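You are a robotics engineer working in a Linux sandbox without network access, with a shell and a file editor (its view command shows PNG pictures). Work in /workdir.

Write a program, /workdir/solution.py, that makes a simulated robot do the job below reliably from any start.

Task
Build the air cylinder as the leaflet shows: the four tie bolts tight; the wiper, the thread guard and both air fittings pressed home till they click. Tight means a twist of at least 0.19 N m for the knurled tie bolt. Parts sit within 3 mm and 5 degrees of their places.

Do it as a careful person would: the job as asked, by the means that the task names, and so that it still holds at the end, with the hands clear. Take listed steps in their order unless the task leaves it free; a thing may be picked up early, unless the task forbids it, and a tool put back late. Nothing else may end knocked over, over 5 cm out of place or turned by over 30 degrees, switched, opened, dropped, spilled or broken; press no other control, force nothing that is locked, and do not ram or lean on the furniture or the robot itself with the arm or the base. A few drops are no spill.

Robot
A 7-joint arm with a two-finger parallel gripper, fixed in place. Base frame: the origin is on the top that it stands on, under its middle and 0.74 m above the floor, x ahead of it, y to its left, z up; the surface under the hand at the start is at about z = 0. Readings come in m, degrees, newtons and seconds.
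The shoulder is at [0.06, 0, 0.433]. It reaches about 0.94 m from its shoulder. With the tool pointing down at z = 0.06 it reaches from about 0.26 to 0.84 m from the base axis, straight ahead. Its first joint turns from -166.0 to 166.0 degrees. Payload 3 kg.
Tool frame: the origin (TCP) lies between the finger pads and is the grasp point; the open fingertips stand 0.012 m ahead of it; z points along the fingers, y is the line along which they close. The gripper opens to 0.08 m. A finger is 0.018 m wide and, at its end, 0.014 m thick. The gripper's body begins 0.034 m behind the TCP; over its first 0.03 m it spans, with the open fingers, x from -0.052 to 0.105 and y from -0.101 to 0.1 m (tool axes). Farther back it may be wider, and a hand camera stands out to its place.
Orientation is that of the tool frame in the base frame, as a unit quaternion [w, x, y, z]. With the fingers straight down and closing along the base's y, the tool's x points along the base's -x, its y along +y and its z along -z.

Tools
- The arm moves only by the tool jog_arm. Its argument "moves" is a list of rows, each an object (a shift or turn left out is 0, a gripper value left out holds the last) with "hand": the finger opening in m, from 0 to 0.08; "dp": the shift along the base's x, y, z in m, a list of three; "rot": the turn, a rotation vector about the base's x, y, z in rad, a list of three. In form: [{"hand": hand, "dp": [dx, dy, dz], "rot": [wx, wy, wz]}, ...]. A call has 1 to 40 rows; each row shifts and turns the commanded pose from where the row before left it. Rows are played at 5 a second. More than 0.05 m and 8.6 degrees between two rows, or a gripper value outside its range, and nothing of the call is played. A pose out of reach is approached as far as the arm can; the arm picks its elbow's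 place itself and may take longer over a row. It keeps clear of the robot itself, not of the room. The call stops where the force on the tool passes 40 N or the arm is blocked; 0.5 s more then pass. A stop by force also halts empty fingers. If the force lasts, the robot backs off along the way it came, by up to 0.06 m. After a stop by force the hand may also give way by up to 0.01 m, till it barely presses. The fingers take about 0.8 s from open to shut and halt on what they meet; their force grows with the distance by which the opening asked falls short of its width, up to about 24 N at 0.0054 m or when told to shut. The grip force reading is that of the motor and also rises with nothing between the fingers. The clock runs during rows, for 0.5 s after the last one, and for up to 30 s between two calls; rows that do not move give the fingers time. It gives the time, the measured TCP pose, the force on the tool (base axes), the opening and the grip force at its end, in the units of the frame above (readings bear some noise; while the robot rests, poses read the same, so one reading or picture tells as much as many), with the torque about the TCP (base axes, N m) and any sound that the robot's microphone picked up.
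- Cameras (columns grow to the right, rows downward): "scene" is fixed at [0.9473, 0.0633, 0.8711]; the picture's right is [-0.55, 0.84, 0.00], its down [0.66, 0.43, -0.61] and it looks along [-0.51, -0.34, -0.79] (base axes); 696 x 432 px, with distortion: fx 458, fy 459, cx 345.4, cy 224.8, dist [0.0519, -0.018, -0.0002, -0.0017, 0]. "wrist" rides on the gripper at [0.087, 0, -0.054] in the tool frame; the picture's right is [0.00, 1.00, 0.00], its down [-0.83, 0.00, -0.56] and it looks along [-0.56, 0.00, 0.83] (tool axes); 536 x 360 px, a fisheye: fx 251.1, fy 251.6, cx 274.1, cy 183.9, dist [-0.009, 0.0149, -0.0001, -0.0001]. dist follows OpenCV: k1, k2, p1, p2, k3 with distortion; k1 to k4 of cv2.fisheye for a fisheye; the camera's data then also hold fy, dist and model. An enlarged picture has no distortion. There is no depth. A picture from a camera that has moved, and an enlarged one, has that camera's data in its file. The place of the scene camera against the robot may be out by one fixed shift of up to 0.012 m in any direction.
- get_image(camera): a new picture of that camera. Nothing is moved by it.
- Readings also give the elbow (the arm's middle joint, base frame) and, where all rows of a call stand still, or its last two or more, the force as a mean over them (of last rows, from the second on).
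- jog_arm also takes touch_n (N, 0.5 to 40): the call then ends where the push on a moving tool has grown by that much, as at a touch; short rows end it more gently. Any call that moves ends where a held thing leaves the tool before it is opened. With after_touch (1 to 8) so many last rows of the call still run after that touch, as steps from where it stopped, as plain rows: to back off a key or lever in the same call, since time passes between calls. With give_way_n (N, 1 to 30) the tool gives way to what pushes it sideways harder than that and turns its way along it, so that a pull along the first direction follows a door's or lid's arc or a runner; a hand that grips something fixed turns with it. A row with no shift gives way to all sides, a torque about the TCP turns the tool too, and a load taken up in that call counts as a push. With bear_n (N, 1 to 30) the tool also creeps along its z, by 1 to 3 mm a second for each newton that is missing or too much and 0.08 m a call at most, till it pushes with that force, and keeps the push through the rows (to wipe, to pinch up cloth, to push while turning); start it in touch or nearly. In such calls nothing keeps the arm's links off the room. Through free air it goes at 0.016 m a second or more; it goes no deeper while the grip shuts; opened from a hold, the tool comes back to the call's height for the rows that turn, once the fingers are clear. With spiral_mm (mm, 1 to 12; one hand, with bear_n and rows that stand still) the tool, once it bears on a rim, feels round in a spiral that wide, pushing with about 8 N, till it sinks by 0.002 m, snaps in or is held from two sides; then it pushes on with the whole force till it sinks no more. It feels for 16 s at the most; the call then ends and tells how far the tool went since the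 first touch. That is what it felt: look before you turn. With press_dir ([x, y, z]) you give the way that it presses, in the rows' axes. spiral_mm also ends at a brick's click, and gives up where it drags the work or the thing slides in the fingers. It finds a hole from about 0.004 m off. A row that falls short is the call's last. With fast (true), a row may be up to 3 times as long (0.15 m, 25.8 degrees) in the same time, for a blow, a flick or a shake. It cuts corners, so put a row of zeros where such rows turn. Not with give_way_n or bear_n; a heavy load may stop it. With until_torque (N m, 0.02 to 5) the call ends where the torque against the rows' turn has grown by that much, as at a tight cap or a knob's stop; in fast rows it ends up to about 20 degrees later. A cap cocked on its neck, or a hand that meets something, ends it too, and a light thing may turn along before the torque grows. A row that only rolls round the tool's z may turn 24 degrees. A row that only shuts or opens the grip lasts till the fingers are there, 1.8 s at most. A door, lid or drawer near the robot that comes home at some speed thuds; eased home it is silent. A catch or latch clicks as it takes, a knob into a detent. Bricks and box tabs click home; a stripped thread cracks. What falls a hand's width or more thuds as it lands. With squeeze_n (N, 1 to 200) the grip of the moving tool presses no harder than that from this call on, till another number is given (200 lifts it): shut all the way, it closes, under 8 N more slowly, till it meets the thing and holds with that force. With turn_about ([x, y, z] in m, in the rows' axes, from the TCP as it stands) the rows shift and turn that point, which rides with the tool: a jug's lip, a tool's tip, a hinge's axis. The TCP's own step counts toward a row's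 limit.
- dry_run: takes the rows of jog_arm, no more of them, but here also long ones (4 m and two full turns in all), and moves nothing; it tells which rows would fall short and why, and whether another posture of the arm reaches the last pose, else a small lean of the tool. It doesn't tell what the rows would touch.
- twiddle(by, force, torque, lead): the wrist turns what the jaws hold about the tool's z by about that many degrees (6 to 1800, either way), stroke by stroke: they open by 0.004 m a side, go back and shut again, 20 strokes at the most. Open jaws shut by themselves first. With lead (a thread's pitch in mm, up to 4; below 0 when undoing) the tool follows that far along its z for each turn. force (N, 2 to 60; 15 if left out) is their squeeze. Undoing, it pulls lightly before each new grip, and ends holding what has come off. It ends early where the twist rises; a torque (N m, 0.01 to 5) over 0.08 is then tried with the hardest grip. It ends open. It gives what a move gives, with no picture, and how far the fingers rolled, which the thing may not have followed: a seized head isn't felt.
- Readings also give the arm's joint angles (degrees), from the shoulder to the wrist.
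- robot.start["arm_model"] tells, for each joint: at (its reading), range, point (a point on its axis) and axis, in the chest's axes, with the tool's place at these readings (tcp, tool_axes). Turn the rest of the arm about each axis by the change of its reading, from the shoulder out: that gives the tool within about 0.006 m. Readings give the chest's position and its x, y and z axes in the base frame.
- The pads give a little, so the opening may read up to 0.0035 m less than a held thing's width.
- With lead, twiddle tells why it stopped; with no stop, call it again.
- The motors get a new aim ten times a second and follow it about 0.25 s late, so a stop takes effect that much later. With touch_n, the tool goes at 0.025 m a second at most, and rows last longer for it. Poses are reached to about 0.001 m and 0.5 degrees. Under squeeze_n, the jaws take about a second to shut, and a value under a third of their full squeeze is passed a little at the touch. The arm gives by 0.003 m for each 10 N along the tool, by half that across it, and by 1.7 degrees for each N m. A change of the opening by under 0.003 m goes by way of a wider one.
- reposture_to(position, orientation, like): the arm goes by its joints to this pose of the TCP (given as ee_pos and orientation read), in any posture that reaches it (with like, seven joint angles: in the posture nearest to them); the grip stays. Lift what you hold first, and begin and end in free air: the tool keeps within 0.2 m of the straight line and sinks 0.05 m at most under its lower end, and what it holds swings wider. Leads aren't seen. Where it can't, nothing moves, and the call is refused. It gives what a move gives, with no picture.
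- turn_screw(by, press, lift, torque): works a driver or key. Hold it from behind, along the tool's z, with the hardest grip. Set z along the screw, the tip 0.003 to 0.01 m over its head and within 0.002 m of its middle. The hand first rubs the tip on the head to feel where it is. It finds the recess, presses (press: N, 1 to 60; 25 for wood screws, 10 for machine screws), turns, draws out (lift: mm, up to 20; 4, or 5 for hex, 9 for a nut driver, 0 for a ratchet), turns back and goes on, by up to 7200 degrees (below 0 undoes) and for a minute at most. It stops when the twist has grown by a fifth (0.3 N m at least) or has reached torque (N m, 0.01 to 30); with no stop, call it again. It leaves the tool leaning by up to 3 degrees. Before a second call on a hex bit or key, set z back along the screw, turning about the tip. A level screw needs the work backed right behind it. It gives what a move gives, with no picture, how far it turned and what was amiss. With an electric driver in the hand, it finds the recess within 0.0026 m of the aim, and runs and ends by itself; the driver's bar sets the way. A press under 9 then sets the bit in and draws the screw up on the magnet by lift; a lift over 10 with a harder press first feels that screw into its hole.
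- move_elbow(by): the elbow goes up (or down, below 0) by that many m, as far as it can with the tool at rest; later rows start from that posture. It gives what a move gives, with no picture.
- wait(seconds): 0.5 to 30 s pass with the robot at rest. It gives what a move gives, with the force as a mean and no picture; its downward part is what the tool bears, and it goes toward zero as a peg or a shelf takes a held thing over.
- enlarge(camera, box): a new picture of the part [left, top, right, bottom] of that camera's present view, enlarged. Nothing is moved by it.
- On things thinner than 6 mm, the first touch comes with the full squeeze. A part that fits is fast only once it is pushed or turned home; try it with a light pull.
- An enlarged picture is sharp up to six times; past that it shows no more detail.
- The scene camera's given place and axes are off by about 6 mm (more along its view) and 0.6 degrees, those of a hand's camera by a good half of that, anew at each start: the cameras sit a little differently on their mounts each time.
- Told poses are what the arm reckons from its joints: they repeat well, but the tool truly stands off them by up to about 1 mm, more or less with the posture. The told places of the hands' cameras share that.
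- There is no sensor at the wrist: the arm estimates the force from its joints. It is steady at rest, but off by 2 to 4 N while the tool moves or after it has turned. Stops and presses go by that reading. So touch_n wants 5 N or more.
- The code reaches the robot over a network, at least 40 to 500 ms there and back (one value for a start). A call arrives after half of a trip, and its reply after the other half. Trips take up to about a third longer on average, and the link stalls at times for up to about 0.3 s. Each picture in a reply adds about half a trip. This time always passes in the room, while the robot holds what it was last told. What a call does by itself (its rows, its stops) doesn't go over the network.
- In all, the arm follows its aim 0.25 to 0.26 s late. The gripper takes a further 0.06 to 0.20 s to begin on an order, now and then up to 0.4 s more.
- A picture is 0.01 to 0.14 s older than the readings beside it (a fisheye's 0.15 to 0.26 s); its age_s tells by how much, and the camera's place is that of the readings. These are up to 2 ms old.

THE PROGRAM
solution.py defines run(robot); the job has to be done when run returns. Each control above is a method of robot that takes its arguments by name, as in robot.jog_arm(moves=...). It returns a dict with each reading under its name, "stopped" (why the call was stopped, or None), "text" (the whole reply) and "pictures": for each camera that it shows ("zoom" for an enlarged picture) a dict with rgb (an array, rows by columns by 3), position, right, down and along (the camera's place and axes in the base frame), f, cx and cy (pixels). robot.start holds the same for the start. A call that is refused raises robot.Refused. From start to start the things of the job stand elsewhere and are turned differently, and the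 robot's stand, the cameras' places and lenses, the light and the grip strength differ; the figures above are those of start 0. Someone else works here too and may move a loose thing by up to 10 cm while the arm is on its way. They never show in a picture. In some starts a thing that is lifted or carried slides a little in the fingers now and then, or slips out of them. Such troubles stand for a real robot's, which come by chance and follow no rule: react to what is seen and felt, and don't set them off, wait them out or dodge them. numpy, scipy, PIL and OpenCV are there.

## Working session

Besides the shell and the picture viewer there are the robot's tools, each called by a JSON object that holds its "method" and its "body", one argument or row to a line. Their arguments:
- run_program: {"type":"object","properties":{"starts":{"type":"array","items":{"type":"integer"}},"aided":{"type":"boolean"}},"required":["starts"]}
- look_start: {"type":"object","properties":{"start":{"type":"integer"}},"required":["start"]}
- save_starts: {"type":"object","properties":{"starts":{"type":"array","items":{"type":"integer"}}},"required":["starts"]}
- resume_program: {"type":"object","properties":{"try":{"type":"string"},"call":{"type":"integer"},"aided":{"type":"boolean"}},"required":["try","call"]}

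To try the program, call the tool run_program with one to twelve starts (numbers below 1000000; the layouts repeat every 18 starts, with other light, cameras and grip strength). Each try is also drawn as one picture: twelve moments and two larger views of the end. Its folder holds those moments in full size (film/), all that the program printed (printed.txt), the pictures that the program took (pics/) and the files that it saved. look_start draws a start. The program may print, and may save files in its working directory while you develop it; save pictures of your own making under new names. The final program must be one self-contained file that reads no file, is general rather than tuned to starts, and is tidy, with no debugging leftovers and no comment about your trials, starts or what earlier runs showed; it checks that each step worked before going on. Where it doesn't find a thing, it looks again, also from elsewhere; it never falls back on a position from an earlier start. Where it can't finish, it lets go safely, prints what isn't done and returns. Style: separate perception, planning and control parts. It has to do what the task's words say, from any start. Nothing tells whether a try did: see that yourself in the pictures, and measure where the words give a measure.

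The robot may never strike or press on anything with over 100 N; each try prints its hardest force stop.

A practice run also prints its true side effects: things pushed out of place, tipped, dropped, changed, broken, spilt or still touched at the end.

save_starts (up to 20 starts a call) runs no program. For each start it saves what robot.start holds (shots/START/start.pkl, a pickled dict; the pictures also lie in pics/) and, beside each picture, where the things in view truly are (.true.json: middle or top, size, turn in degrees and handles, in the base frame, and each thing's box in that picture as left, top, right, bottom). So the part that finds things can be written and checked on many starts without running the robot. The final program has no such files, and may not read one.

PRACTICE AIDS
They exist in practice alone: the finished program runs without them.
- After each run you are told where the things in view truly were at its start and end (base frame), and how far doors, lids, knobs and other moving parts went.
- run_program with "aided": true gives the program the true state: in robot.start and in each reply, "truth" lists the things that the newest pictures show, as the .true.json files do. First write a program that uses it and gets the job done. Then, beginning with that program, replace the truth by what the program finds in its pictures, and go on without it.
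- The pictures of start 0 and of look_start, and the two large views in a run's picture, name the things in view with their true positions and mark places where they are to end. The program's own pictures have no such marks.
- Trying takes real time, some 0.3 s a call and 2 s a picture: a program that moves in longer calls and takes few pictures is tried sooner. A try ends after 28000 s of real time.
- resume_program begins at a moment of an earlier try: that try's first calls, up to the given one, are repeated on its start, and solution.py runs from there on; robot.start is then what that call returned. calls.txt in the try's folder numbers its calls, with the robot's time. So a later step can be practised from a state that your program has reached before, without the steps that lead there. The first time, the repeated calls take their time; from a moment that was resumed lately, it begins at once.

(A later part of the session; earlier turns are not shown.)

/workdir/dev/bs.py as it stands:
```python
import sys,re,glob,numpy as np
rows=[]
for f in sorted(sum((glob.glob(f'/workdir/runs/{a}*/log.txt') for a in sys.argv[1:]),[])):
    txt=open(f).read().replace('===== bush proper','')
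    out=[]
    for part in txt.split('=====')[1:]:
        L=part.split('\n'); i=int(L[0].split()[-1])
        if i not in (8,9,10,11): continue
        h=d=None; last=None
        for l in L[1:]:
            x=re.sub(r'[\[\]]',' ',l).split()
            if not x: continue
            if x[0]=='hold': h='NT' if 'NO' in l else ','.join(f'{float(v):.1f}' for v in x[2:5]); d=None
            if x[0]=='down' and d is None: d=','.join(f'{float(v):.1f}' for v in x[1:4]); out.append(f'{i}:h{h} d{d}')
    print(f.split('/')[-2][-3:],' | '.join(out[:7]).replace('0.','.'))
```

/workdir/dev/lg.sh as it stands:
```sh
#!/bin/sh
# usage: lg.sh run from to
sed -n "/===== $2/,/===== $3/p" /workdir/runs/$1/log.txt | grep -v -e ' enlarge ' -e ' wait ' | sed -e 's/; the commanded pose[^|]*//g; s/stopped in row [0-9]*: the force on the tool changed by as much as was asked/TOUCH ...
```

{"method": "run_program", "body": {
  "starts": [161,166,170,171,172,173,174,175,176,177,178,179],
  "aided": true
}}

```text
start 161: the program ran to its end; ended at 1796 s after 526 calls; force stops 1, the hardest at 40 N; side effects: none; picture: runs/026_start161/film.png
truly, at the start (base frame, m): barrel seal middle [0.492, 0.17, 0.012], turned -99.0 degrees; yellow end stop middle [0.671, 0.081, 0.007], turned 106.0 degrees; cylinder barrel middle [0.793, 0.081, 0.045], turned 148.0 degrees; piston rod middle [0.356, 0.123, 0.075], turned -107.0 degrees; sensor ring middle [0.736, 0.215, 0.005], turned -125.0 degrees; stroke spacer middle [0.633, 0.009, 0.009], turned 68.0 degrees; bumper ring middle [0.832, 0.151, 0.005], turned 60.0 degrees; cylinder head middle [0.539, -0.101, 0.021], turned 70.0 degrees; bronze rod bush middle [0.113, -0.173, 0.014], turned 158.0 degrees; knurled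 tie bolt middle [0.376, -0.354, 0.077], turned -153.0 degrees; knurled tie bolt middle [0.32, -0.382, 0.077], turned -153.0 degrees; knurled tie bolt middle [0.269, -0.408, 0.077], turned -153.0 degrees; knurled tie bolt middle [0.213, -0.436, 0.077], turned -153.0 degrees; rod wiper middle [0.067, -0.238, 0.009], turned 13.0 degrees; red thread guard middle [0.611, 0.3, 0.01], turned 4.0 degrees; green air fitting middle [0.322, -0.315, 0.045], turned -153.0 degrees
truly, at the end (base frame, m): cylinder barrel middle [0.431, -0.035, 0.076], turned 86.0 degrees; cylinder head middle [0.419, -0.048, 0.135], turned -135.0 degrees; knurled tie bolt middle [0.431, -0.083, 0.097], turned -167.0 degrees; knurled tie bolt middle [0.383, -0.035, 0.097], turned -138.0 degrees; knurled tie bolt middle [0.431, 0.013, 0.097], turned -133.0 degrees; knurled tie bolt middle [0.479, -0.035, 0.097], turned -117.0 degrees; rod wiper middle [0.431, -0.035, 0.158], turned 58.0 degrees; red thread guard middle [0.431, -0.035, 0.182], turned 4.0 degrees; green air fitting middle [0.388, 0.008, 0.041], turned -93.0 degrees; yellow air fitting middle [0.388, -0.079, 0.144], turned 132.0 degrees; seal rest middle [0.491, 0.17, 0.005], turned -99.0 degrees; air cylinder leaflet middle [0.68, -0.228, 0.133], turned -133.0 degrees
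running a tie bolt down: the hand was stopped while turning it
The cylinder is built.

start 166: the program ran to its end; ended at 1557 s after 489 calls; force stops 0; side effects: none; picture: runs/026_start166/film.png
truly, at the start (base frame, m): barrel seal middle [0.25, 0.558, 0.012], turned -88.0 degrees; yellow end stop middle [0.168, 0.667, 0.007], turned 170.0 degrees; cylinder barrel middle [0.375, 0.686, 0.045], turned 100.0 degrees; piston rod middle [0.065, 0.697, 0.075], turned 5.0 degrees; sensor ring middle [0.476, 0.52, 0.005], turned 53.0 degrees; stroke spacer middle [0.372, 0.605, 0.009], turned 93.0 degrees; bumper ring middle [0.548, 0.621, 0.005], turned -50.0 degrees; cylinder head middle [0.127, 0.333, 0.021], turned 50.0 degrees; bronze rod bush middle [0.331, 0.186, 0.014], turned -78.0 degrees; knurled tie bolt middle [0.454, 0.202, 0.077], turned -82.0 degrees; knurled tie bolt middle [0.461, 0.14, 0.077], turned -82.0 degrees; knurled tie bolt middle [0.47, 0.083, 0.077], turned -82.0 degrees; knurled tie bolt middle [0.477, 0.021, 0.077], turned -82.0 degrees; rod wiper middle [0.191, 0.007, 0.009], turned 0.0 degrees; red thread guard middle [0.15, 0.567, 0.01], turned 2.0 degrees; green air fitting middle [0.399, 0.164, 0.045], turned -82.0 degrees
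truly, at the end (base frame, m): cylinder barrel middle [0.33, 0.38, 0.076], turned 140.0 degrees; cylinder head middle [0.33, 0.362, 0.135], turned -91.0 degrees; knurled tie bolt middle [0.364, 0.346, 0.097], turned -112.0 degrees; knurled tie bolt middle [0.296, 0.414, 0.097], turned -81.0 degrees; knurled tie bolt middle [0.296, 0.346, 0.097], turned -8.0 degrees; knurled tie bolt middle [0.364, 0.414, 0.097], turned -69.0 degrees; rod wiper middle [0.33, 0.38, 0.158], turned 0.0 degrees; red thread guard middle [0.33, 0.38, 0.182], turned -32.0 degrees; green air fitting middle [0.268, 0.38, 0.041], turned -117.0 degrees; yellow air fitting middle [0.329, 0.318, 0.145], turned 178.0 degrees; seal rest middle [0.25, 0.558, 0.005], turned -88.0 degrees; bolt stand middle [0.436, 0.108, 0.02], turned -82.0 degrees; air cylinder leaflet middle [0.647, 0.367, 0.133], turned -92.0 degrees
yellow end stop: it is not where it was seen
The cylinder is built.

start 170: the program ran to its end; ended at 1556 s after 503 calls; force stops 0; side effects: none; picture: runs/026_start170/film.png
truly, at the start (base frame, m): barrel seal middle [0.26, 0.508, 0.012], turned -95.0 degrees; yellow end stop middle [0.131, 0.323, 0.007], turned -155.0 degrees; cylinder barrel middle [0.354, 0.648, 0.045], turned 46.0 degrees; piston rod middle [0.576, 0.678, 0.075], turned 86.0 degrees; sensor ring middle [0.264, 0.673, 0.005], turned 86.0 degrees; stroke spacer middle [0.19, 0.278, 0.009], turned 161.0 degrees; bumper ring middle [0.084, 0.485, 0.005], turned 34.0 degrees; cylinder head middle [0.197, 0.102, 0.021], turned -107.0 degrees; bronze rod bush middle [0.311, 0.21, 0.014], turned 64.0 degrees; knurled tie bolt middle [0.462, 0.066, 0.077], turned -102.0 degrees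; knurled tie bolt middle [0.448, 0.005, 0.077], turned -102.0 degrees; knurled tie bolt middle [0.437, -0.051, 0.077], turned -102.0 degrees; knurled tie bolt middle [0.423, -0.113, 0.077], turned -102.0 degrees; rod wiper middle [0.595, 0.036, 0.009], turned -25.0 degrees; red thread guard middle [0.333, 0.544, 0.01], turned -94.0 degrees; green air fitting middle [0.397, 0.048, 0.045], turned -102.0 degrees
truly, at the end (base frame, m): barrel seal middle [0.33, 0.33, 0.029], turned -130.0 degrees; cylinder barrel middle [0.33, 0.33, 0.076], turned 166.0 degrees; piston rod middle [0.331, 0.33, 0.111], turned 81.0 degrees; cylinder head middle [0.33, 0.312, 0.135], turned -90.0 degrees; knurled tie bolt middle [0.364, 0.296, 0.097], turned -46.0 degrees; knurled tie bolt middle [0.296, 0.364, 0.097], turned -78.0 degrees; knurled tie bolt middle [0.296, 0.296, 0.097], turned -126.0 degrees; knurled tie bolt middle [0.364, 0.364, 0.097], turned -82.0 degrees; rod wiper middle [0.33, 0.33, 0.158], turned 45.0 degrees; red thread guard middle [0.331, 0.33, 0.182], turned 172.0 degrees; green air fitting middle [0.268, 0.33, 0.041], turned -47.0 degrees; yellow air fitting middle [0.331, 0.268, 0.145], turned -61.0 degrees; seal rest middle [0.26, 0.508, 0.005], turned -95.0 degrees; air cylinder leaflet middle [0.623, 0.303, 0.133], turned -90.0 degrees
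bronze rod bush: the arm found no way (it found no way there; nothing moved)
The cylinder is built.

start 171: the program ran to its end; ended at 1604 s after 488 calls; force stops 0; side effects: none; picture: runs/026_start171/film.png
truly, at the start (base frame, m): barrel seal middle [0.615, -0.123, 0.012], turned 176.0 degrees; yellow end stop middle [0.445, -0.073, 0.007], turned 125.0 degrees; cylinder barrel middle [0.619, -0.292, 0.045], turned 84.0 degrees; piston rod middle [0.846, -0.297, 0.075], turned 168.0 degrees; sensor ring middle [0.368, -0.073, 0.005], turned 5.0 degrees; stroke spacer middle [0.646, -0.219, 0.009], turned -156.0 degrees; bumper ring middle [0.702, -0.174, 0.005], turned 92.0 degrees; cylinder head middle [0.242, -0.115, 0.021], turned -122.0 degrees; bronze rod bush middle [0.187, -0.258, 0.014], turned -141.0 degrees; knurled tie bolt middle [0.199, -0.405, 0.077], turned 180.0 degrees; knurled tie bolt middle [0.136, -0.404, 0.077], turned 180.0 degrees; knurled tie bolt middle [0.079, -0.405, 0.077], turned 180.0 degrees; knurled tie bolt middle [0.016, -0.404, 0.077], turned 180.0 degrees; rod wiper middle [0.278, -0.326, 0.009], turned -121.0 degrees; red thread guard middle [0.766, -0.071, 0.01], turned -99.0 degrees; green air fitting middle [0.168, -0.345, 0.045], turned 180.0 degrees
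truly, at the end (base frame, m): barrel seal middle [0.43, -0.23, 0.029], turned -159.0 degrees; cylinder barrel middle [0.43, -0.23, 0.076], turned 34.0 degrees; cylinder head middle [0.412, -0.23, 0.135], turned -179.0 degrees; knurled tie bolt middle [0.396, -0.264, 0.097], turned -135.0 degrees; knurled tie bolt middle [0.464, -0.196, 0.097], turned -145.0 degrees; knurled tie bolt middle [0.396, -0.196, 0.097], turned 145.0 degrees; knurled tie bolt middle [0.464, -0.264, 0.097], turned -154.0 degrees; rod wiper middle [0.43, -0.23, 0.158], turned -81.0 degrees; red thread guard middle [0.431, -0.23, 0.182], turned -84.0 degrees; green air fitting middle [0.43, -0.168, 0.041], turned 164.0 degrees; yellow air fitting middle [0.368, -0.231, 0.145], turned 90.0 degrees; seal rest middle [0.615, -0.124, 0.005], turned 176.0 degrees; air cylinder leaflet middle [0.481, -0.512, 0.133], turned 171.0 degrees
The cylinder is built.

start 172: the program ran to its end; ended at 1669 s after 488 calls; force stops 0; side effects: none; picture: runs/026_start172/film.png
truly, at the start (base frame, m): barrel seal middle [0.574, 0.19, 0.012], turned -148.0 degrees; yellow end stop middle [0.617, 0.355, 0.007], turned -4.0 degrees; cylinder barrel middle [0.558, -0.104, 0.045], turned 101.0 degrees; piston rod middle [0.733, 0.13, 0.075], turned 30.0 degrees; sensor ring middle [0.856, 0.158, 0.005], turned 5.0 degrees; stroke spacer middle [0.686, 0.271, 0.009], turned 115.0 degrees; bumper ring middle [0.745, 0.316, 0.005], turned 84.0 degrees; cylinder head middle [0.381, 0.189, 0.021], turned 97.0 degrees; bronze rod bush middle [0.107, -0.148, 0.014], turned -135.0 degrees; knurled tie bolt middle [0.417, -0.091, 0.077], turned -122.0 degrees; knurled tie bolt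 middle [0.384, -0.144, 0.077], turned -122.0 degrees; knurled tie bolt middle [0.354, -0.193, 0.077], turned -122.0 degrees; knurled tie bolt middle [0.32, -0.246, 0.077], turned -122.0 degrees; rod wiper middle [0.412, -0.441, 0.009], turned -86.0 degrees; red thread guard middle [0.688, 0.209, 0.01], turned -94.0 degrees; green air fitting middle [0.35, -0.086, 0.045], turned -122.0 degrees
truly, at the end (base frame, m): barrel seal middle [0.502, 0.036, 0.029], turned -178.0 degrees; cylinder barrel middle [0.502, 0.035, 0.076], turned 126.0 degrees; piston rod middle [0.502, 0.036, 0.111], turned 19.0 degrees; cylinder head middle [0.49, 0.023, 0.135], turned -135.0 degrees; knurled tie bolt middle [0.502, -0.013, 0.097], turned -152.0 degrees; knurled tie bolt middle [0.502, 0.084, 0.097], turned -137.0 degrees; knurled tie bolt middle [0.454, 0.036, 0.097], turned -65.0 degrees; knurled tie bolt middle [0.55, 0.036, 0.097], turned -110.0 degrees; rod wiper middle [0.502, 0.036, 0.158], turned -61.0 degrees; red thread guard middle [0.502, 0.036, 0.182], turned -154.0 degrees; green air fitting middle [0.458, 0.079, 0.041], turned -153.0 degrees; yellow air fitting middle [0.459, -0.008, 0.144], turned 53.0 degrees; seal rest middle [0.574, 0.191, 0.005], turned -148.0 degrees; bolt stand middle [0.344, -0.153, 0.02], turned -122.0 degrees; air cylinder leaflet middle [0.804, -0.138, 0.133], turned -135.0 degrees
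The cylinder is built.

start 173: the program ran to its end; ended at 1566 s after 498 calls; force stops 0; side effects: none; picture: runs/026_start173/film.png
truly, at the start (base frame, m): barrel seal middle [0.181, 0.41, 0.012], turned -99.0 degrees; yellow end stop middle [0.264, 0.752, 0.007], turned -2.0 degrees; cylinder barrel middle [0.303, 0.604, 0.045], turned 112.0 degrees; piston rod middle [0.149, 0.568, 0.075], turned 76.0 degrees; sensor ring middle [0.449, 0.308, 0.005], turned -162.0 degrees; stroke spacer middle [0.5, 0.57, 0.009], turned -103.0 degrees; bumper ring middle [0.512, 0.291, 0.005], turned 175.0 degrees; cylinder head middle [0.123, 0.264, 0.021], turned 24.0 degrees; bronze rod bush middle [0.356, -0.128, 0.014], turned -177.0 degrees; knurled tie bolt middle [0.514, 0.13, 0.077], turned -90.0 degrees; knurled tie bolt middle [0.514, 0.067, 0.077], turned -90.0 degrees; knurled tie bolt middle [0.515, 0.01, 0.077], turned -90.0 degrees; knurled tie bolt middle [0.514, -0.053, 0.077], turned -90.0 degrees; rod wiper middle [0.251, -0.069, 0.009], turned 72.0 degrees; red thread guard middle [0.28, 0.687, 0.01], turned 50.0 degrees; green air fitting middle [0.455, 0.099, 0.045], turned -90.0 degrees
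truly, at the end (base frame, m): barrel seal middle [0.33, 0.28, 0.029], turned -133.0 degrees; cylinder barrel middle [0.33, 0.28, 0.076], turned 143.0 degrees; cylinder head middle [0.33, 0.262, 0.135], turned -90.0 degrees; knurled tie bolt middle [0.296, 0.314, 0.097], turned -98.0 degrees; knurled tie bolt middle [0.364, 0.246, 0.097], turned -103.0 degrees; knurled tie bolt middle [0.296, 0.246, 0.097], turned -57.0 degrees; knurled tie bolt middle [0.364, 0.314, 0.097], turned -66.0 degrees; rod wiper middle [0.33, 0.28, 0.158], turned -118.0 degrees; red thread guard middle [0.33, 0.28, 0.182], turned 35.0 degrees; green air fitting middle [0.268, 0.28, 0.041], turned 174.0 degrees; yellow air fitting middle [0.33, 0.218, 0.145], turned 0.0 degrees; seal rest middle [0.182, 0.41, 0.005], turned -99.0 degrees; bolt stand middle [0.485, 0.039, 0.02], turned -90.0 degrees; air cylinder leaflet middle [0.653, 0.385, 0.133], turned -92.0 degrees
cylinder barrel: it is not where it was seen
The cylinder is built.

start 174: the program ran to its end; ended at 1915 s after 563 calls; force stops 0; side effects: none; picture: runs/026_start174/film.png
truly, at the start (base frame, m): barrel seal middle [0.438, 0.246, 0.012], turned -139.0 degrees; yellow end stop middle [0.692, 0.072, 0.007], turned -159.0 degrees; cylinder barrel middle [0.641, 0.18, 0.045], turned 50.0 degrees; piston rod middle [0.663, 0.341, 0.075], turned -92.0 degrees; sensor ring middle [0.762, 0.221, 0.005], turned 110.0 degrees; stroke spacer middle [0.446, 0.347, 0.009], turned -107.0 degrees; bumper ring middle [0.576, 0.011, 0.005], turned -104.0 degrees; cylinder head middle [0.509, -0.102, 0.021], turned -141.0 degrees; bronze rod bush middle [0.295, -0.047, 0.014], turned -108.0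 degrees; knurled tie bolt middle [0.373, -0.177, 0.077], turned -139.0 degrees; knurled tie bolt middle [0.326, -0.217, 0.077], turned -139.0 degrees; knurled tie bolt middle [0.282, -0.256, 0.077], turned -139.0 degrees; knurled tie bolt middle [0.234, -0.296, 0.077], turned -139.0 degrees; rod wiper middle [0.3, 0.056, 0.009], turned -70.0 degrees; red thread guard middle [0.847, 0.112, 0.01], turned 73.0 degrees; green air fitting middle [0.311, -0.152, 0.045], turned -139.0 degrees
truly, at the end (base frame, m): barrel seal middle [0.467, 0.071, 0.029], turned -177.0 degrees; cylinder barrel middle [0.467, 0.071, 0.076], turned -4.0 degrees; cylinder head middle [0.454, 0.058, 0.135], turned -135.0 degrees; knurled tie bolt middle [0.467, 0.023, 0.097], turned -168.0 degrees; knurled tie bolt middle [0.515, 0.071, 0.097], turned 136.0 degrees; knurled tie bolt middle [0.419, 0.071, 0.097], turned -42.0 degrees; knurled tie bolt middle [0.467, 0.119, 0.097], turned -98.0 degrees; rod wiper middle [0.467, 0.071, 0.158], turned -35.0 degrees; red thread guard middle [0.467, 0.071, 0.182], turned -88.0 degrees; green air fitting middle [0.423, 0.115, 0.041], turned -135.0 degrees; yellow air fitting middle [0.423, 0.027, 0.145], turned 135.0 degrees; seal rest middle [0.421, 0.23, 0.005], turned -139.0 degrees; air cylinder leaflet middle [0.725, -0.142, 0.133], turned -135.0 degrees; bolt stand middle [0.285, -0.214, 0.02], turned -139.0 degrees
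barrel seal: the fingers did not close on it
barrel seal: it slipped out of the fingers
cylinder barrel: it is not where it was seen
tie bolt: it slipped out of the fingers
The cylinder is built.

start 175: the program ran to its end; ended at 1763 s after 506 calls; force stops 0; side effects: none; picture: runs/026_start175/film.png
truly, at the start (base frame, m): barrel seal middle [0.205, 0.544, 0.012], turned -81.0 degrees; yellow end stop middle [0.203, 0.694, 0.007], turned -23.0 degrees; cylinder barrel middle [0.418, 0.385, 0.045], turned -15.0 degrees; piston rod middle [0.351, 0.61, 0.075], turned 164.0 degrees; sensor ring middle [0.061, 0.536, 0.005], turned 173.0 degrees; stroke spacer middle [0.3, 0.498, 0.009], turned -174.0 degrees; bumper ring middle [0.4, 0.75, 0.005], turned -68.0 degrees; cylinder head middle [0.067, 0.355, 0.021], turned -143.0 degrees; bronze rod bush middle [0.203, 0.02, 0.014], turned -47.0 degrees; knurled tie bolt middle [0.41, 0.134, 0.077], turned -88.0 degrees; knurled tie bolt middle [0.411, 0.072, 0.077], turned -88.0 degrees; knurled tie bolt middle [0.414, 0.014, 0.077], turned -88.0 degrees; knurled tie bolt middle [0.415, -0.048, 0.077], turned -88.0 degrees; rod wiper middle [0.439, 0.228, 0.009], turned 121.0 degrees; red thread guard middle [0.379, 0.529, 0.01], turned -66.0 degrees; green air fitting middle [0.351, 0.102, 0.045], turned -88.0 degrees
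truly, at the end (base frame, m): cylinder barrel middle [0.28, 0.33, 0.076], turned -15.0 degrees; cylinder head middle [0.28, 0.312, 0.135], turned -90.0 degrees; knurled tie bolt middle [0.314, 0.296, 0.097], turned -101.0 degrees; knurled tie bolt middle [0.246, 0.296, 0.097], turned -48.0 degrees; knurled tie bolt middle [0.314, 0.364, 0.097], turned -58.0 degrees; knurled tie bolt middle [0.246, 0.364, 0.097], turned -61.0 degrees; rod wiper middle [0.28, 0.33, 0.158], turned 91.0 degrees; red thread guard middle [0.28, 0.33, 0.182], turned -81.0 degrees; green air fitting middle [0.218, 0.33, 0.041], turned 176.0 degrees; yellow air fitting middle [0.28, 0.268, 0.145], turned 71.0 degrees; seal rest middle [0.206, 0.545, 0.005], turned -81.0 degrees; air cylinder leaflet middle [0.596, 0.373, 0.133], turned -89.0 degrees; bolt stand middle [0.383, 0.043, 0.02], turned -88.0 degrees
stroke spacer: it is not where it was seen
The cylinder is built.

start 176: the program ran to its end; ended at 1572 s after 487 calls; force stops 0; side effects: none; picture: runs/026_start176/film.png
truly, at the start (base frame, m): barrel seal middle [0.247, 0.516, 0.012], turned -80.0 degrees; yellow end stop middle [0.504, 0.328, 0.007], turned -57.0 degrees; cylinder barrel middle [0.287, 0.678, 0.045], turned -84.0 degrees; piston rod middle [0.413, 0.501, 0.075], turned -12.0 degrees; sensor ring middle [0.421, 0.595, 0.005], turned 153.0 degrees; stroke spacer middle [0.489, 0.465, 0.009], turned -163.0 degrees; bumper ring middle [0.261, 0.416, 0.005], turned -17.0 degrees; cylinder head middle [0.151, 0.343, 0.021], turned 101.0 degrees; bronze rod bush middle [0.2, -0.083, 0.014], turned 155.0 degrees; knurled tie bolt middle [0.389, 0.02, 0.077], turned -89.0 degrees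; knurled tie bolt middle [0.389, -0.043, 0.077], turned -89.0 degrees; knurled tie bolt middle [0.391, -0.101, 0.077], turned -89.0 degrees; knurled tie bolt middle [0.391, -0.163, 0.077], turned -89.0 degrees; rod wiper middle [0.315, 0.102, 0.009], turned 138.0 degrees; red thread guard middle [0.173, 0.632, 0.01], turned -90.0 degrees; green air fitting middle [0.33, -0.012, 0.045], turned -89.0 degrees
truly, at the end (base frame, m): cylinder barrel middle [0.33, 0.28, 0.076], turned 26.0 degrees; cylinder head middle [0.33, 0.262, 0.135], turned -90.0 degrees; knurled tie bolt middle [0.364, 0.246, 0.097], turned -97.0 degrees; knurled tie bolt middle [0.364, 0.314, 0.097], turned -59.0 degrees; knurled tie bolt middle [0.296, 0.246, 0.097], turned -28.0 degrees; knurled tie bolt middle [0.296, 0.314, 0.097], turned -60.0 degrees; rod wiper middle [0.33, 0.28, 0.158], turned -163.0 degrees; red thread guard middle [0.33, 0.281, 0.182], turned -165.0 degrees; green air fitting middle [0.268, 0.28, 0.041], turned -59.0 degrees; yellow air fitting middle [0.33, 0.219, 0.145], turned 120.0 degrees; seal rest middle [0.248, 0.515, 0.005], turned -80.0 degrees; air cylinder leaflet middle [0.658, 0.314, 0.133], turned -89.0 degrees; bolt stand middle [0.36, -0.072, 0.02], turned -89.0 degrees
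The cylinder is built.

start 177: the program ran to its end; ended at 1846 s after 557 calls; force stops 3, the hardest at 40 N; side effects: none; picture: runs/026_start177/film.png
truly, at the start (base frame, m): barrel seal middle [0.222, 0.539, 0.012], turned -90.0 degrees; yellow end stop middle [0.454, 0.729, 0.007], turned 0.0 degrees; cylinder barrel middle [0.159, 0.392, 0.045], turned -134.0 degrees; piston rod middle [0.376, 0.626, 0.075], turned 73.0 degrees; sensor ring middle [0.148, 0.722, 0.005], turned -119.0 degrees; stroke spacer middle [0.279, 0.698, 0.009], turned 172.0 degrees; bumper ring middle [0.288, 0.513, 0.005], turned -102.0 degrees; cylinder head middle [0.141, 0.266, 0.021], turned -81.0 degrees; bronze rod bush middle [0.315, 0.191, 0.014], turned 128.0 degrees; knurled tie bolt middle [0.491, 0.138, 0.077], turned -103.0 degrees; knurled tie bolt middle [0.476, 0.077, 0.077], turned -103.0 degrees; knurled tie bolt middle [0.464, 0.021, 0.077], turned -103.0 degrees; knurled tie bolt middle [0.448, -0.04, 0.077], turned -103.0 degrees; rod wiper middle [0.437, 0.242, 0.009], turned -42.0 degrees; red thread guard middle [0.207, 0.667, 0.01], turned -73.0 degrees; green air fitting middle [0.426, 0.122, 0.045], turned -103.0 degrees
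truly, at the end (base frame, m): cylinder barrel middle [0.33, 0.38, 0.076], turned -124.0 degrees; cylinder head middle [0.33, 0.362, 0.135], turned -90.0 degrees; knurled tie bolt middle [0.364, 0.346, 0.097], turned 173.0 degrees; knurled tie bolt middle [0.296, 0.414, 0.097], turned -93.0 degrees; knurled tie bolt middle [0.364, 0.414, 0.097], turned -82.0 degrees; knurled tie bolt middle [0.296, 0.346, 0.097], turned -39.0 degrees; rod wiper middle [0.33, 0.38, 0.158], turned -32.0 degrees; red thread guard middle [0.33, 0.38, 0.182], turned -108.0 degrees; green air fitting middle [0.268, 0.38, 0.041], turned -48.0 degrees; yellow air fitting middle [0.33, 0.318, 0.145], turned 8.0 degrees; seal rest middle [0.223, 0.539, 0.005], turned -89.0 degrees; air cylinder leaflet middle [0.594, 0.449, 0.133], turned -89.0 degrees
yellow end stop: it, or a part in its way, first had to be moved
tie bolt: it slipped out of the fingers
The cylinder is built.

start 178: the program ran to its end; ended at 1594 s after 510 calls; force stops 0; side effects: none; picture: runs/026_start178/film.png
truly, at the start (base frame, m): barrel seal middle [0.109, 0.451, 0.012], turned -95.0 degrees; yellow end stop middle [0.315, 0.646, 0.007], turned -174.0 degrees; cylinder barrel middle [0.209, 0.718, 0.045], turned 90.0 degrees; piston rod middle [0.352, 0.577, 0.075], turned 161.0 degrees; sensor ring middle [0.433, 0.293, 0.005], turned -113.0 degrees; stroke spacer middle [0.562, 0.542, 0.009], turned 122.0 degrees; bumper ring middle [0.446, 0.423, 0.005], turned 65.0 degrees; cylinder head middle [0.247, 0.133, 0.021], turned -116.0 degrees; bronze rod bush middle [0.201, -0.043, 0.014], turned -127.0 degrees; knurled tie bolt middle [0.415, 0.121, 0.077], turned -90.0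 degrees; knurled tie bolt middle [0.414, 0.058, 0.077], turned -90.0 degrees; knurled tie bolt middle [0.415, 0.001, 0.077], turned -90.0 degrees; knurled tie bolt middle [0.414, -0.062, 0.077], turned -90.0 degrees; rod wiper middle [0.333, -0.149, 0.009], turned -19.0 degrees; red thread guard middle [0.239, 0.598, 0.01], turned 18.0 degrees; green air fitting middle [0.355, 0.09, 0.045], turned -90.0 degrees
truly, at the end (base frame, m): cylinder barrel middle [0.28, 0.33, 0.076], turned -160.0 degrees; cylinder head middle [0.28, 0.312, 0.135], turned -90.0 degrees; knurled tie bolt middle [0.314, 0.296, 0.097], turned -103.0 degrees; knurled tie bolt middle [0.314, 0.364, 0.097], turned -77.0 degrees; knurled tie bolt middle [0.246, 0.296, 0.097], turned 24.0 degrees; knurled tie bolt middle [0.246, 0.364, 0.097], turned -34.0 degrees; rod wiper middle [0.28, 0.33, 0.158], turned 69.0 degrees; red thread guard middle [0.28, 0.33, 0.182], turned -17.0 degrees; green air fitting middle [0.218, 0.33, 0.041], turned -114.0 degrees; yellow air fitting middle [0.28, 0.268, 0.145], turned -101.0 degrees; seal rest middle [0.108, 0.45, 0.005], turned -95.0 degrees; air cylinder leaflet middle [0.591, 0.276, 0.133], turned -91.0 degrees; bolt stand middle [0.385, 0.03, 0.02], turned -90.0 degrees
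tie bolt: it slipped out of the fingers
The cylinder is built.

start 179: the program ran to its end; ended at 1633 s after 495 calls; force stops 0; side effects: none; picture: runs/026_start179/film.png
truly, at the start (base frame, m): barrel seal middle [0.492, 0.17, 0.012], turned -99.0 degrees; yellow end stop middle [0.671, 0.081, 0.007], turned 106.0 degrees; cylinder barrel middle [0.793, 0.081, 0.045], turned 148.0 degrees; piston rod middle [0.356, 0.123, 0.075], turned -107.0 degrees; sensor ring middle [0.736, 0.215, 0.005], turned -125.0 degrees; stroke spacer middle [0.633, 0.009, 0.009], turned 68.0 degrees; bumper ring middle [0.832, 0.151, 0.005], turned 60.0 degrees; cylinder head middle [0.539, -0.101, 0.021], turned 70.0 degrees; bronze rod bush middle [0.113, -0.173, 0.014], turned 158.0 degrees; knurled tie bolt middle [0.376, -0.354, 0.077], turned -153.0 degrees; knurled tie bolt middle [0.32, -0.382, 0.077], turned -153.0 degrees; knurled tie bolt middle [0.269, -0.408, 0.077], turned -153.0 degrees; knurled tie bolt middle [0.213, -0.436, 0.077], turned -153.0 degrees; rod wiper middle [0.067, -0.238, 0.009], turned 13.0 degrees; red thread guard middle [0.611, 0.3, 0.01], turned 4.0 degrees; green air fitting middle [0.322, -0.315, 0.045], turned -153.0 degrees
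truly, at the end (base frame, m): cylinder barrel middle [0.431, -0.035, 0.076], turned 83.0 degrees; cylinder head middle [0.419, -0.048, 0.135], turned -135.0 degrees; knurled tie bolt middle [0.431, 0.013, 0.097], turned -135.0 degrees; knurled tie bolt middle [0.479, -0.035, 0.097], turned -122.0 degrees; knurled tie bolt middle [0.383, -0.035, 0.097], turned -115.0 degrees; knurled tie bolt middle [0.431, -0.083, 0.097], turned -152.0 degrees; rod wiper middle [0.431, -0.035, 0.158], turned 58.0 degrees; red thread guard middle [0.431, -0.035, 0.182], turned -56.0 degrees; green air fitting middle [0.388, 0.008, 0.041], turned -94.0 degrees; yellow air fitting middle [0.388, -0.079, 0.145], turned -168.0 degrees; seal rest middle [0.491, 0.17, 0.005], turned -99.0 degrees; air cylinder leaflet middle [0.68, -0.228, 0.133], turned -133.0 degrees
sensor ring: it is not where it was seen
The cylinder is built.
```

```bash
cd /workdir; tail -12 /tmp/mockall.txt | cut -c1-160; for s in 161 177 174 178; do echo "--- $s"; python3 dev/sum2.py 026_start$s; done; for s in 161 177; do dev/lg.sh 026_start$s "yellow end" "zzz" 210 | grep -B3 -A1 "passed its limit\|blocked" | sed 's/STOPPED<.*//; s/| stops so.*//'; done;  dev/lg.sh 026_start170 "bush proper" "wiper" 160 | head -20
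```

```text
1 0!! 0!! 18!! 18!! 0!! 0!! -56!! 0!! 0!! 0!! 0!! -10!! 0!!!!!!!!!!!! [(129, 0), (123, 1), (136, 0), (117, 1)] 0!! 0!! 0!! -57!! calls 327 cpu 120
3 0!! 0!! 10!! 0!! 0!! 0!! -56!! 0!! 0!! 0!! 0!! 0!! 0!!!!!!!!!!!! [(151, 0), (149, 0), (159, 1), (142, 0)] 0!! 0!! 0!! -57!! calls 327 cpu 124
5 -10!! 0!! 0!! 0!! -10!! 0!! -56!! -48!! 0!! 0!! -10!! 0!! 0ff!!!!!v!!!!v!v!! [(159, 0), (161, 0), (138, -154), (152, 0)] 0!! -10!! 0!! -57!! calls 331 cpu 128
7 0!! 0!! 0!! 0!! 0!! 0!! -56!! -30!! 0!! 0!! 0!! 0!! 0!!!!!!!!!!!! [(157, 0), (157, 0), (166, 0), (149, 0)] 0!! 0!! 0!! -57!! calls 328 cpu 362
9 0!! 0!! 18!! 0!! -20!! 0!! -56!! -20!! 0!! 0!! 0!! 0!! 0!!!!!!!!!!!! [(151, 0), (147, 0), (158, 0), (140, 0)] 0!! 0!! 0!! -57!! calls 325 cpu 208
10 0!! 0!! 0!! 18!! 0!! 0!! -56!! 0!! 0!! 0!! 0!! 0!! -48!!!!!!!!!!!! [(148, 1), (146, 0), (156, 0), (138, 0)] 0!! 0!! 0!! -57!! calls 330 cpu 261
13 0!! 0!! 0!! 0!! 0!! 18!! -56!! 0!! 0!! 0!! 0!! 0!! 18!!!!!!!!!!!! [(157, 1), (154, 0), (164, 0), (147, 0)] 0!! 0!! 0!! -56!! calls 331 cpu 252
14 0!! 0!! 0!! 0!! 0!! 0!! -56!! 0!! 0!! 0!! 0!! 0!! -43!!!!!!!!!!!! [(157, 0), (157, 0), (166, 0), (149, 0)] 0!! 0!! 0!! -57!! calls 329 cpu 137
yellow end stop: it, or a part in its way, first had to be moved
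15 0/29!!!!!! 0!! 0!! 0!! 0!! 0!! -56!! 0!! 0!! 0!! 0!! 0!! 0!!!!!!!!!!!! [(144, 0), (141, 0), (152, -1), (134, -1)] 0!! 0!! 0!! -57!! calls 343 cpu 148
16 0!! 0!! 0!! 0!! 10!! 0!! -56!! -20!! 0!! 0!! 0!! 0!! 18!!!!!!!!!!!! [(157, 1), (154, 0), (164, 0), (147, 0)] 0!! 0!! 0!! -57!! calls 333 cpu 122
17 0!! 0!! 0!! 0!! 0!! -30!! -56!! 0!! 0!! 0!! 0!! 0!! 29ff!!!!!v!!!!v!v!! [(159, 1), (160, 0), (138, -154), (152, 0)] 10!! 0!! 0!! -57!! calls 330 cpu 111
--- 161
12 [150] turned 980.0 2.722222222222222 turned 900.0 5.222222222222222 turned 201.0 5.780555555555556 turned 1120.0 3.11111111111111 turned 900.0 5.611111111111111 turned 0.0 5.611111111111111 N <hand was stopped while t> turned 133.0 5.980555555555555 turned 89.0 6.027777777777779  seat324:0.55/-5.8 turned 17.0 6.027777777777778  seat33
--- 177
0 [35] look51:0.70/p-0 setdown59/0 <it, or a part in its way> look67:0.84/p-30 hold75:0.77/-30 d5 seat80:0.69/0.1
9 [40] look249:0.61/p0 slip c.50 P263(3,0.7,118) look269:0.66/p0 hold275:0.68/2 hold278:0.68/-2 d2 seat283:0.57/-0.0
--- 174
1 [56] look70:0.76/p-0 <fingers did not close on> look83:0.77/p-0 slip c.84 P99(179,0.74,261) look106:0.66/p0 hold112:0.77/-0 hold115:0.72/-0 d8 seat120:0.56/0.2
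6 [33] look207:0.02/p-56 <not where seen> look216:0.68/p-56 hold224:0.64/-56 d5 d1 seat230:0.35/-2.9 seat234:0.75/0.8
11 [45] look324:0.63/p-0 slip c.86 P340(86,0.79,238) look347:0.74/p-56 hold353:0.84/30 hold357:0.76/30 d0 seat362:0.63/-0.3
--- 178
9 [40] look232:0.70/p-0 slip c.70 P246(2,0.72,124) look252:0.64/p0 hold258:0.72/-2 hold261:0.75/-2 d-0 seat266:0.47/0.1
305 twiddle by=1032.80 force=60 torque=0.25 lead=1.0 -> p=[431.3,12.9,170.3] F=[0.3,-0.4,0.6] w=38.0 q=[49,11,-40,159,32,14,120] | fingers rolled: 900.0 | strokes: 6
    turned 900.0 5.61 0.0
306 jog touch_n=8 n=2 dp=[-0.7,0.2,-0.5] -> p=[431.1,13.3,169.9] F=[-0.2,0.8,-0.1] w=38.0
307 twiddle by=132.80 force=60 torque=0.25 lead=1.0 -> p=[431.0,12.6,170.0] F=[-0.2,1.3,0.9] w=24.1 q=[54,12,-44,159,33,16,120] 
308 jog n=2 dp=[0.0,0.0,0.0] hand=38.0 -> p=[431.1,12.6,170.0] F=[0.0,0.7,1.2] w=38.0 
98 jog touch_n=7 n=6 dp=[0.0,0.0,-19.5] -> p=[330.4,380.4,48.7] F=[-1.2,1.2,1.7] w=55.4
    down [0.06 0.15 8.2 ]
    down [0.06 0.15 8.2 ]
99 jog n=2 dp=[0.0,0.0,0.0] hand=62.4 -> p=[330.1,380.5,48.6] F=[-1.0,-0.2,-0.8] w=62.4 
    seated 0.59 0.67 [-0.2  -0.74  0.23] 27.53 0.0
--
    hold 0.65 [-3.4  -0.21  0.36] -1.44
    mate 0.74 0.94 [-0.22 -0.22  0.51] 0.03
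239 jog n=2 dp=[-0.1,-0.2,-3.1] -> p=[364.9,347.5,303.4] F=[-1.1,0.2,-1.1] w=23.7 
240 jog touch_n=7 n=18 dp=[0.0,0.0,-131.3] -> p=[364.2,346.7,176.4] F=[0.6,-1.4,-1.0] w=23.7 
    down [-0.7  -0.43  0.37]
--
    hold 0.68 [-8.25  0.04 -0.11] -1.90
    mate 0.66 0.87 [ 0.03  0.31 -0.46] -0.85
280 jog n=2 dp=[0.2,1.1,-4.5] -> p=[296.6,416.0,302.5] F=[0.7,-0.7,-1.0] w=23.7 q=[58,-1,2,141,-3,40,-102] 
281 jog touch_n=7 n=18 dp=[0.0,0.0,-131.3] -> p=[296.4,414.8,176.3] F=[0.3,0.0,-0.9] w=23.7 
    down [-0.32 -1.09  1.56]
    ===== bush proper
376 jog n=2 dp=[0.0,0.0,0.0] hand=44.0 -> p=[363.7,364.4,220.0] F=[0.6,0.1,0.0] w=43.8
377 swing -> p=[363.4,366.7,399.8] F=[-1.1,-0.1,0.3] w=43.8 q=[51,-10,0,135,0,55,27]
378 swingREFUSED it found no way there; nothing moved
379 swing -> p=[395.1,185.2,175.5] F=[-0.2,-0.8,-0.9] w=43.8 q=[-4,11,31,151,-22,31,-18]
380 swingREFUSED it found no way there; nothing moved
381 swing -> p=[342.8,165.5,134.2] F=[1.3,0.2,0.0] w=43.8 q=[-31,22,47,160,-33,19,-41]
382 swingREFUSED it found no way there; nothing moved
383 swing -> p=[323.5,176.9,142.2] F=[1.6,0.5,-1.9] w=43.8 q=[-46,27,56,164,-38,13,-53]
384 swingREFUSED it found no way there; nothing moved
    SETBACK the arm found no way (it found no way there; nothing moved)
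385 swing -> p=[322.7,196.0,191.5] F=[-0.4,-2.1,2.2] w=43.8 q=[24,1,4,160,53,38,31]
388 jog n=5 dp=[0.0,0.0,-125.1] -> p=[322.5,196.2,66.1] F=[-2.0,0.3,4.1] w=43.8
    close look 0.72 [0.5  0.49 0.43] 0.0 pitch -29.99
390 jog n=2 dp=[-1.7,3.1,-5.5] -> p=[321.5,199.1,60.4] F=[-1.3,0.0,4.3] w=43.8
391 jog touch_n=8 n=2 dp=[-8.7,10.4,-23.6] -> p=[311.9,209.8,37.1] F=[2.0,-1.5,-0.6] w=43.8
392 jog n=2 dp=[0.0,0.0,0.0] hand=0.0 -> p=[312.0,209.8,37.1] F=[2.0,-1.1,-0.8] w=28.8
393 jog n=2 dp=[0.0,0.0,8.0] -> p=[312.0,209.8,44.5] F=[1.0,-0.3,-3.2] w=28.8
394 jog n=2 dp=[8.6,-5.0,15.8] -> p=[321.2,204.5,61.2] F=[0.0,-0.2,-3.7] w=28.8
395 jog n=9 dp=[8.6,-5.0,182.1] -> p=[329.5,199.1,243.0] F=[-0.8,0.4,-3.8] w=28.8
```

```bash
cd /workdir && grep "passed its limit" runs/026_start177/log.txt | cut -c1-260; grep twiddle runs/026_start161/log.txt | head -8 | sed 's/.*q=//; s/STOPPED.*//' | cut -c1-90; python3 dev/bs.py 026 | cut -c1-200; grep -h "^    seated" runs/026*/log.txt | awk '{print $2}' | sort -n | head -12 | cut -c1-4 | tr '\n' ' '; grep -h "turned" runs/026*/log.txt | awk '{print $4}' | sort | uniq -c
```

```text
99 jog_arm n=2 dp=[0.0, 0.0, 0.0] hand=62.4 -> t=204.7 p=[330.1, 380.5, 48.6] F=[-1.0, -0.2, -0.8] w=62.4 g=0.1 STOPPED<stopped in row 1: the force on the tool passed its limit at 40 N (the readings are from after the stop); the commanded pose is now the measu
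240 jog_arm touch_n=7 n=18 dp=[0.0, 0.0, -131.3] -> t=482.1 p=[364.2, 346.7, 176.4] F=[0.6, -1.4, -1.0] w=23.7 g=22.8 STOPPED<stopped in row 15: the force on the tool passed its limit at 40 N (the readings are from after the stop); the commanded pose is now th
281 jog_arm touch_n=7 n=18 dp=[0.0, 0.0, -131.3] -> t=580.1 p=[296.4, 414.8, 176.3] F=[0.3, 0.0, -0.9] w=23.7 g=23.1 STOPPED<stopped in row 15: the force on the tool passed its limit at 40 N (the readings are from after the stop); the commanded pose is now the
[50, 16, -54, 156, 41, 19, 119] | fingers rolled: 980.0 | strokes: 6
[45, 15, -48, 156, 42, 18, 118] | fingers rolled: 900.0 | strokes: 6
[10, 9, -20, 159, 12, 13, -19] | fingers rolled: 201.0 | strokes: 3
[55, 11, -45, 159, 32, 15, 120] | fingers rolled: 1120.0 | strokes: 7
[49, 11, -40, 159, 32, 14, 120] | fingers rolled: 900.0 | strokes: 6
[54, 12, -44, 159, 33, 16, 120] 
[7, 8, -4, 160, 3, 12, 92] | stops so far: 1, the hardest at 40 N | fingers rolled: 133.0 
[-8, 8, -4, 159, 2, 13, -41] 
161 8:h1.8,-.9,-.5 d.2,.2,.4 | 9:h-.3,-.7,.1 d.1,.1,.4 | 10:h2.4,1.6,-.0 d-.2,-.8,.3 | 11:h2.4,.5,.1 d.4,-.5,-.2
166 8:h1.2,-1.7,-.1 d.6,-1.0,-.5 | 9:h3.4,-.8,.1 d-.0,-.4,.4 | 10:h-1.3,-.9,-.3 d.5,-.9,.8 | 11:h3.3,.2,-.2 d.5,-1.5,1.0
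170 8:h4.2,.4,.0 d-1.0,.6,.1 | 9:h-2.9,1.4,-.1 d-.9,.8,-.6 | 10:h2.1,1.6,-.2 d-.5,.5,.9 | 11:h.6,1.6,-.0 d.5,.3,.0
171 8:h2.9,.5,-.5 d-.6,.8,.3 | 9:h-2.8,.6,.3 d-.8,.9,.7 | 10:h1.8,1.6,-.4 d-.1,1.3,.2 | 11:h.5,1.3,.2 d-.5,.2,-.2
172 8:h-1.4,1.1,-.4 d-.2,.8,.5 | 9:h-3.5,-.7,-.1 d.2,.2,-.5 | 10:h.5,2.1,-.3 d-.2,1.1,.9 | 11:h-2.4,-1.6,-.4 d.6,1.0,1.0
173 8:h3.7,-.0,-.1 d.3,.2,-.1 | 9:h1.5,-3.0,.8 d.6,-.3,-.6 | 10:h1.3,-1.2,-.1 d.2,-.4,.1 | 11:h4.1,.6,-.2 d.7,.4,-.5
174 8:h.8,-.8,1.6 d.1,.3,.2 | 9:h3.3,-1.4,-.3 d-.7,.5,.1 | 10:h-1.1,-1.3,-.0 d.1,.1,-.3 | 11:h-.2,.5,.1 d-.5,1.0,.1
175 8:h-.7,1.1,.1 d-.1,-.8,-.5 | 9:h-4.3,.9,-.1 d-.6,-1.1,.6 | 10:h-3.2,.9,-.2 d-.0,-.8,.2 | 11:h-.8,1.9,-.1 d-.4,-.3,-.0
176 8:h-.5,.5,-.5 d-.6,.1,-.1 | 9:h-2.8,.6,.1 d-.7,-.2,.1 | 10:h2.4,.5,-.2 d-.4,.0,.3 | 11:h-2.1,-.9,-.1 d-.2,-.5,.4
177 8:h-3.4,-.2,.4 d-.7,-.4,.4 | 9:h-8.2,.0,-.1 d-.3,-1.1,1.6 | 10:h-3.6,1.1,.1 d.2,-.6,-.2 | 11:h-2.3,1.8,.0 d.2,-.9,.4
178 8:h1.1,-2.3,-.1 d-.1,-.3,-.0 | 9:h-.3,.1,.1 d-.3,.1,-.0 | 10:h2.7,.6,-.2 d-.2,.2,.1 | 11:h-3.0,-.5,-.2 d.3,.2,-.2
179 8:h3.9,.6,-.3 d.2,-.4,-.1 | 9:h1.6,-1.4,1.4 d.3,-.7,.2 | 10:h1.0,-.3,.1 d.1,-.4,.0 | 11:h2.8,1.6,-.3 d.3,-.1,-.1
0.32 0.35 0.37 0.38 0.39 0.39 0.40 0.40 0.41 0.41 0.41 0.43     120 0.0
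    104 0.25
      1 None
```

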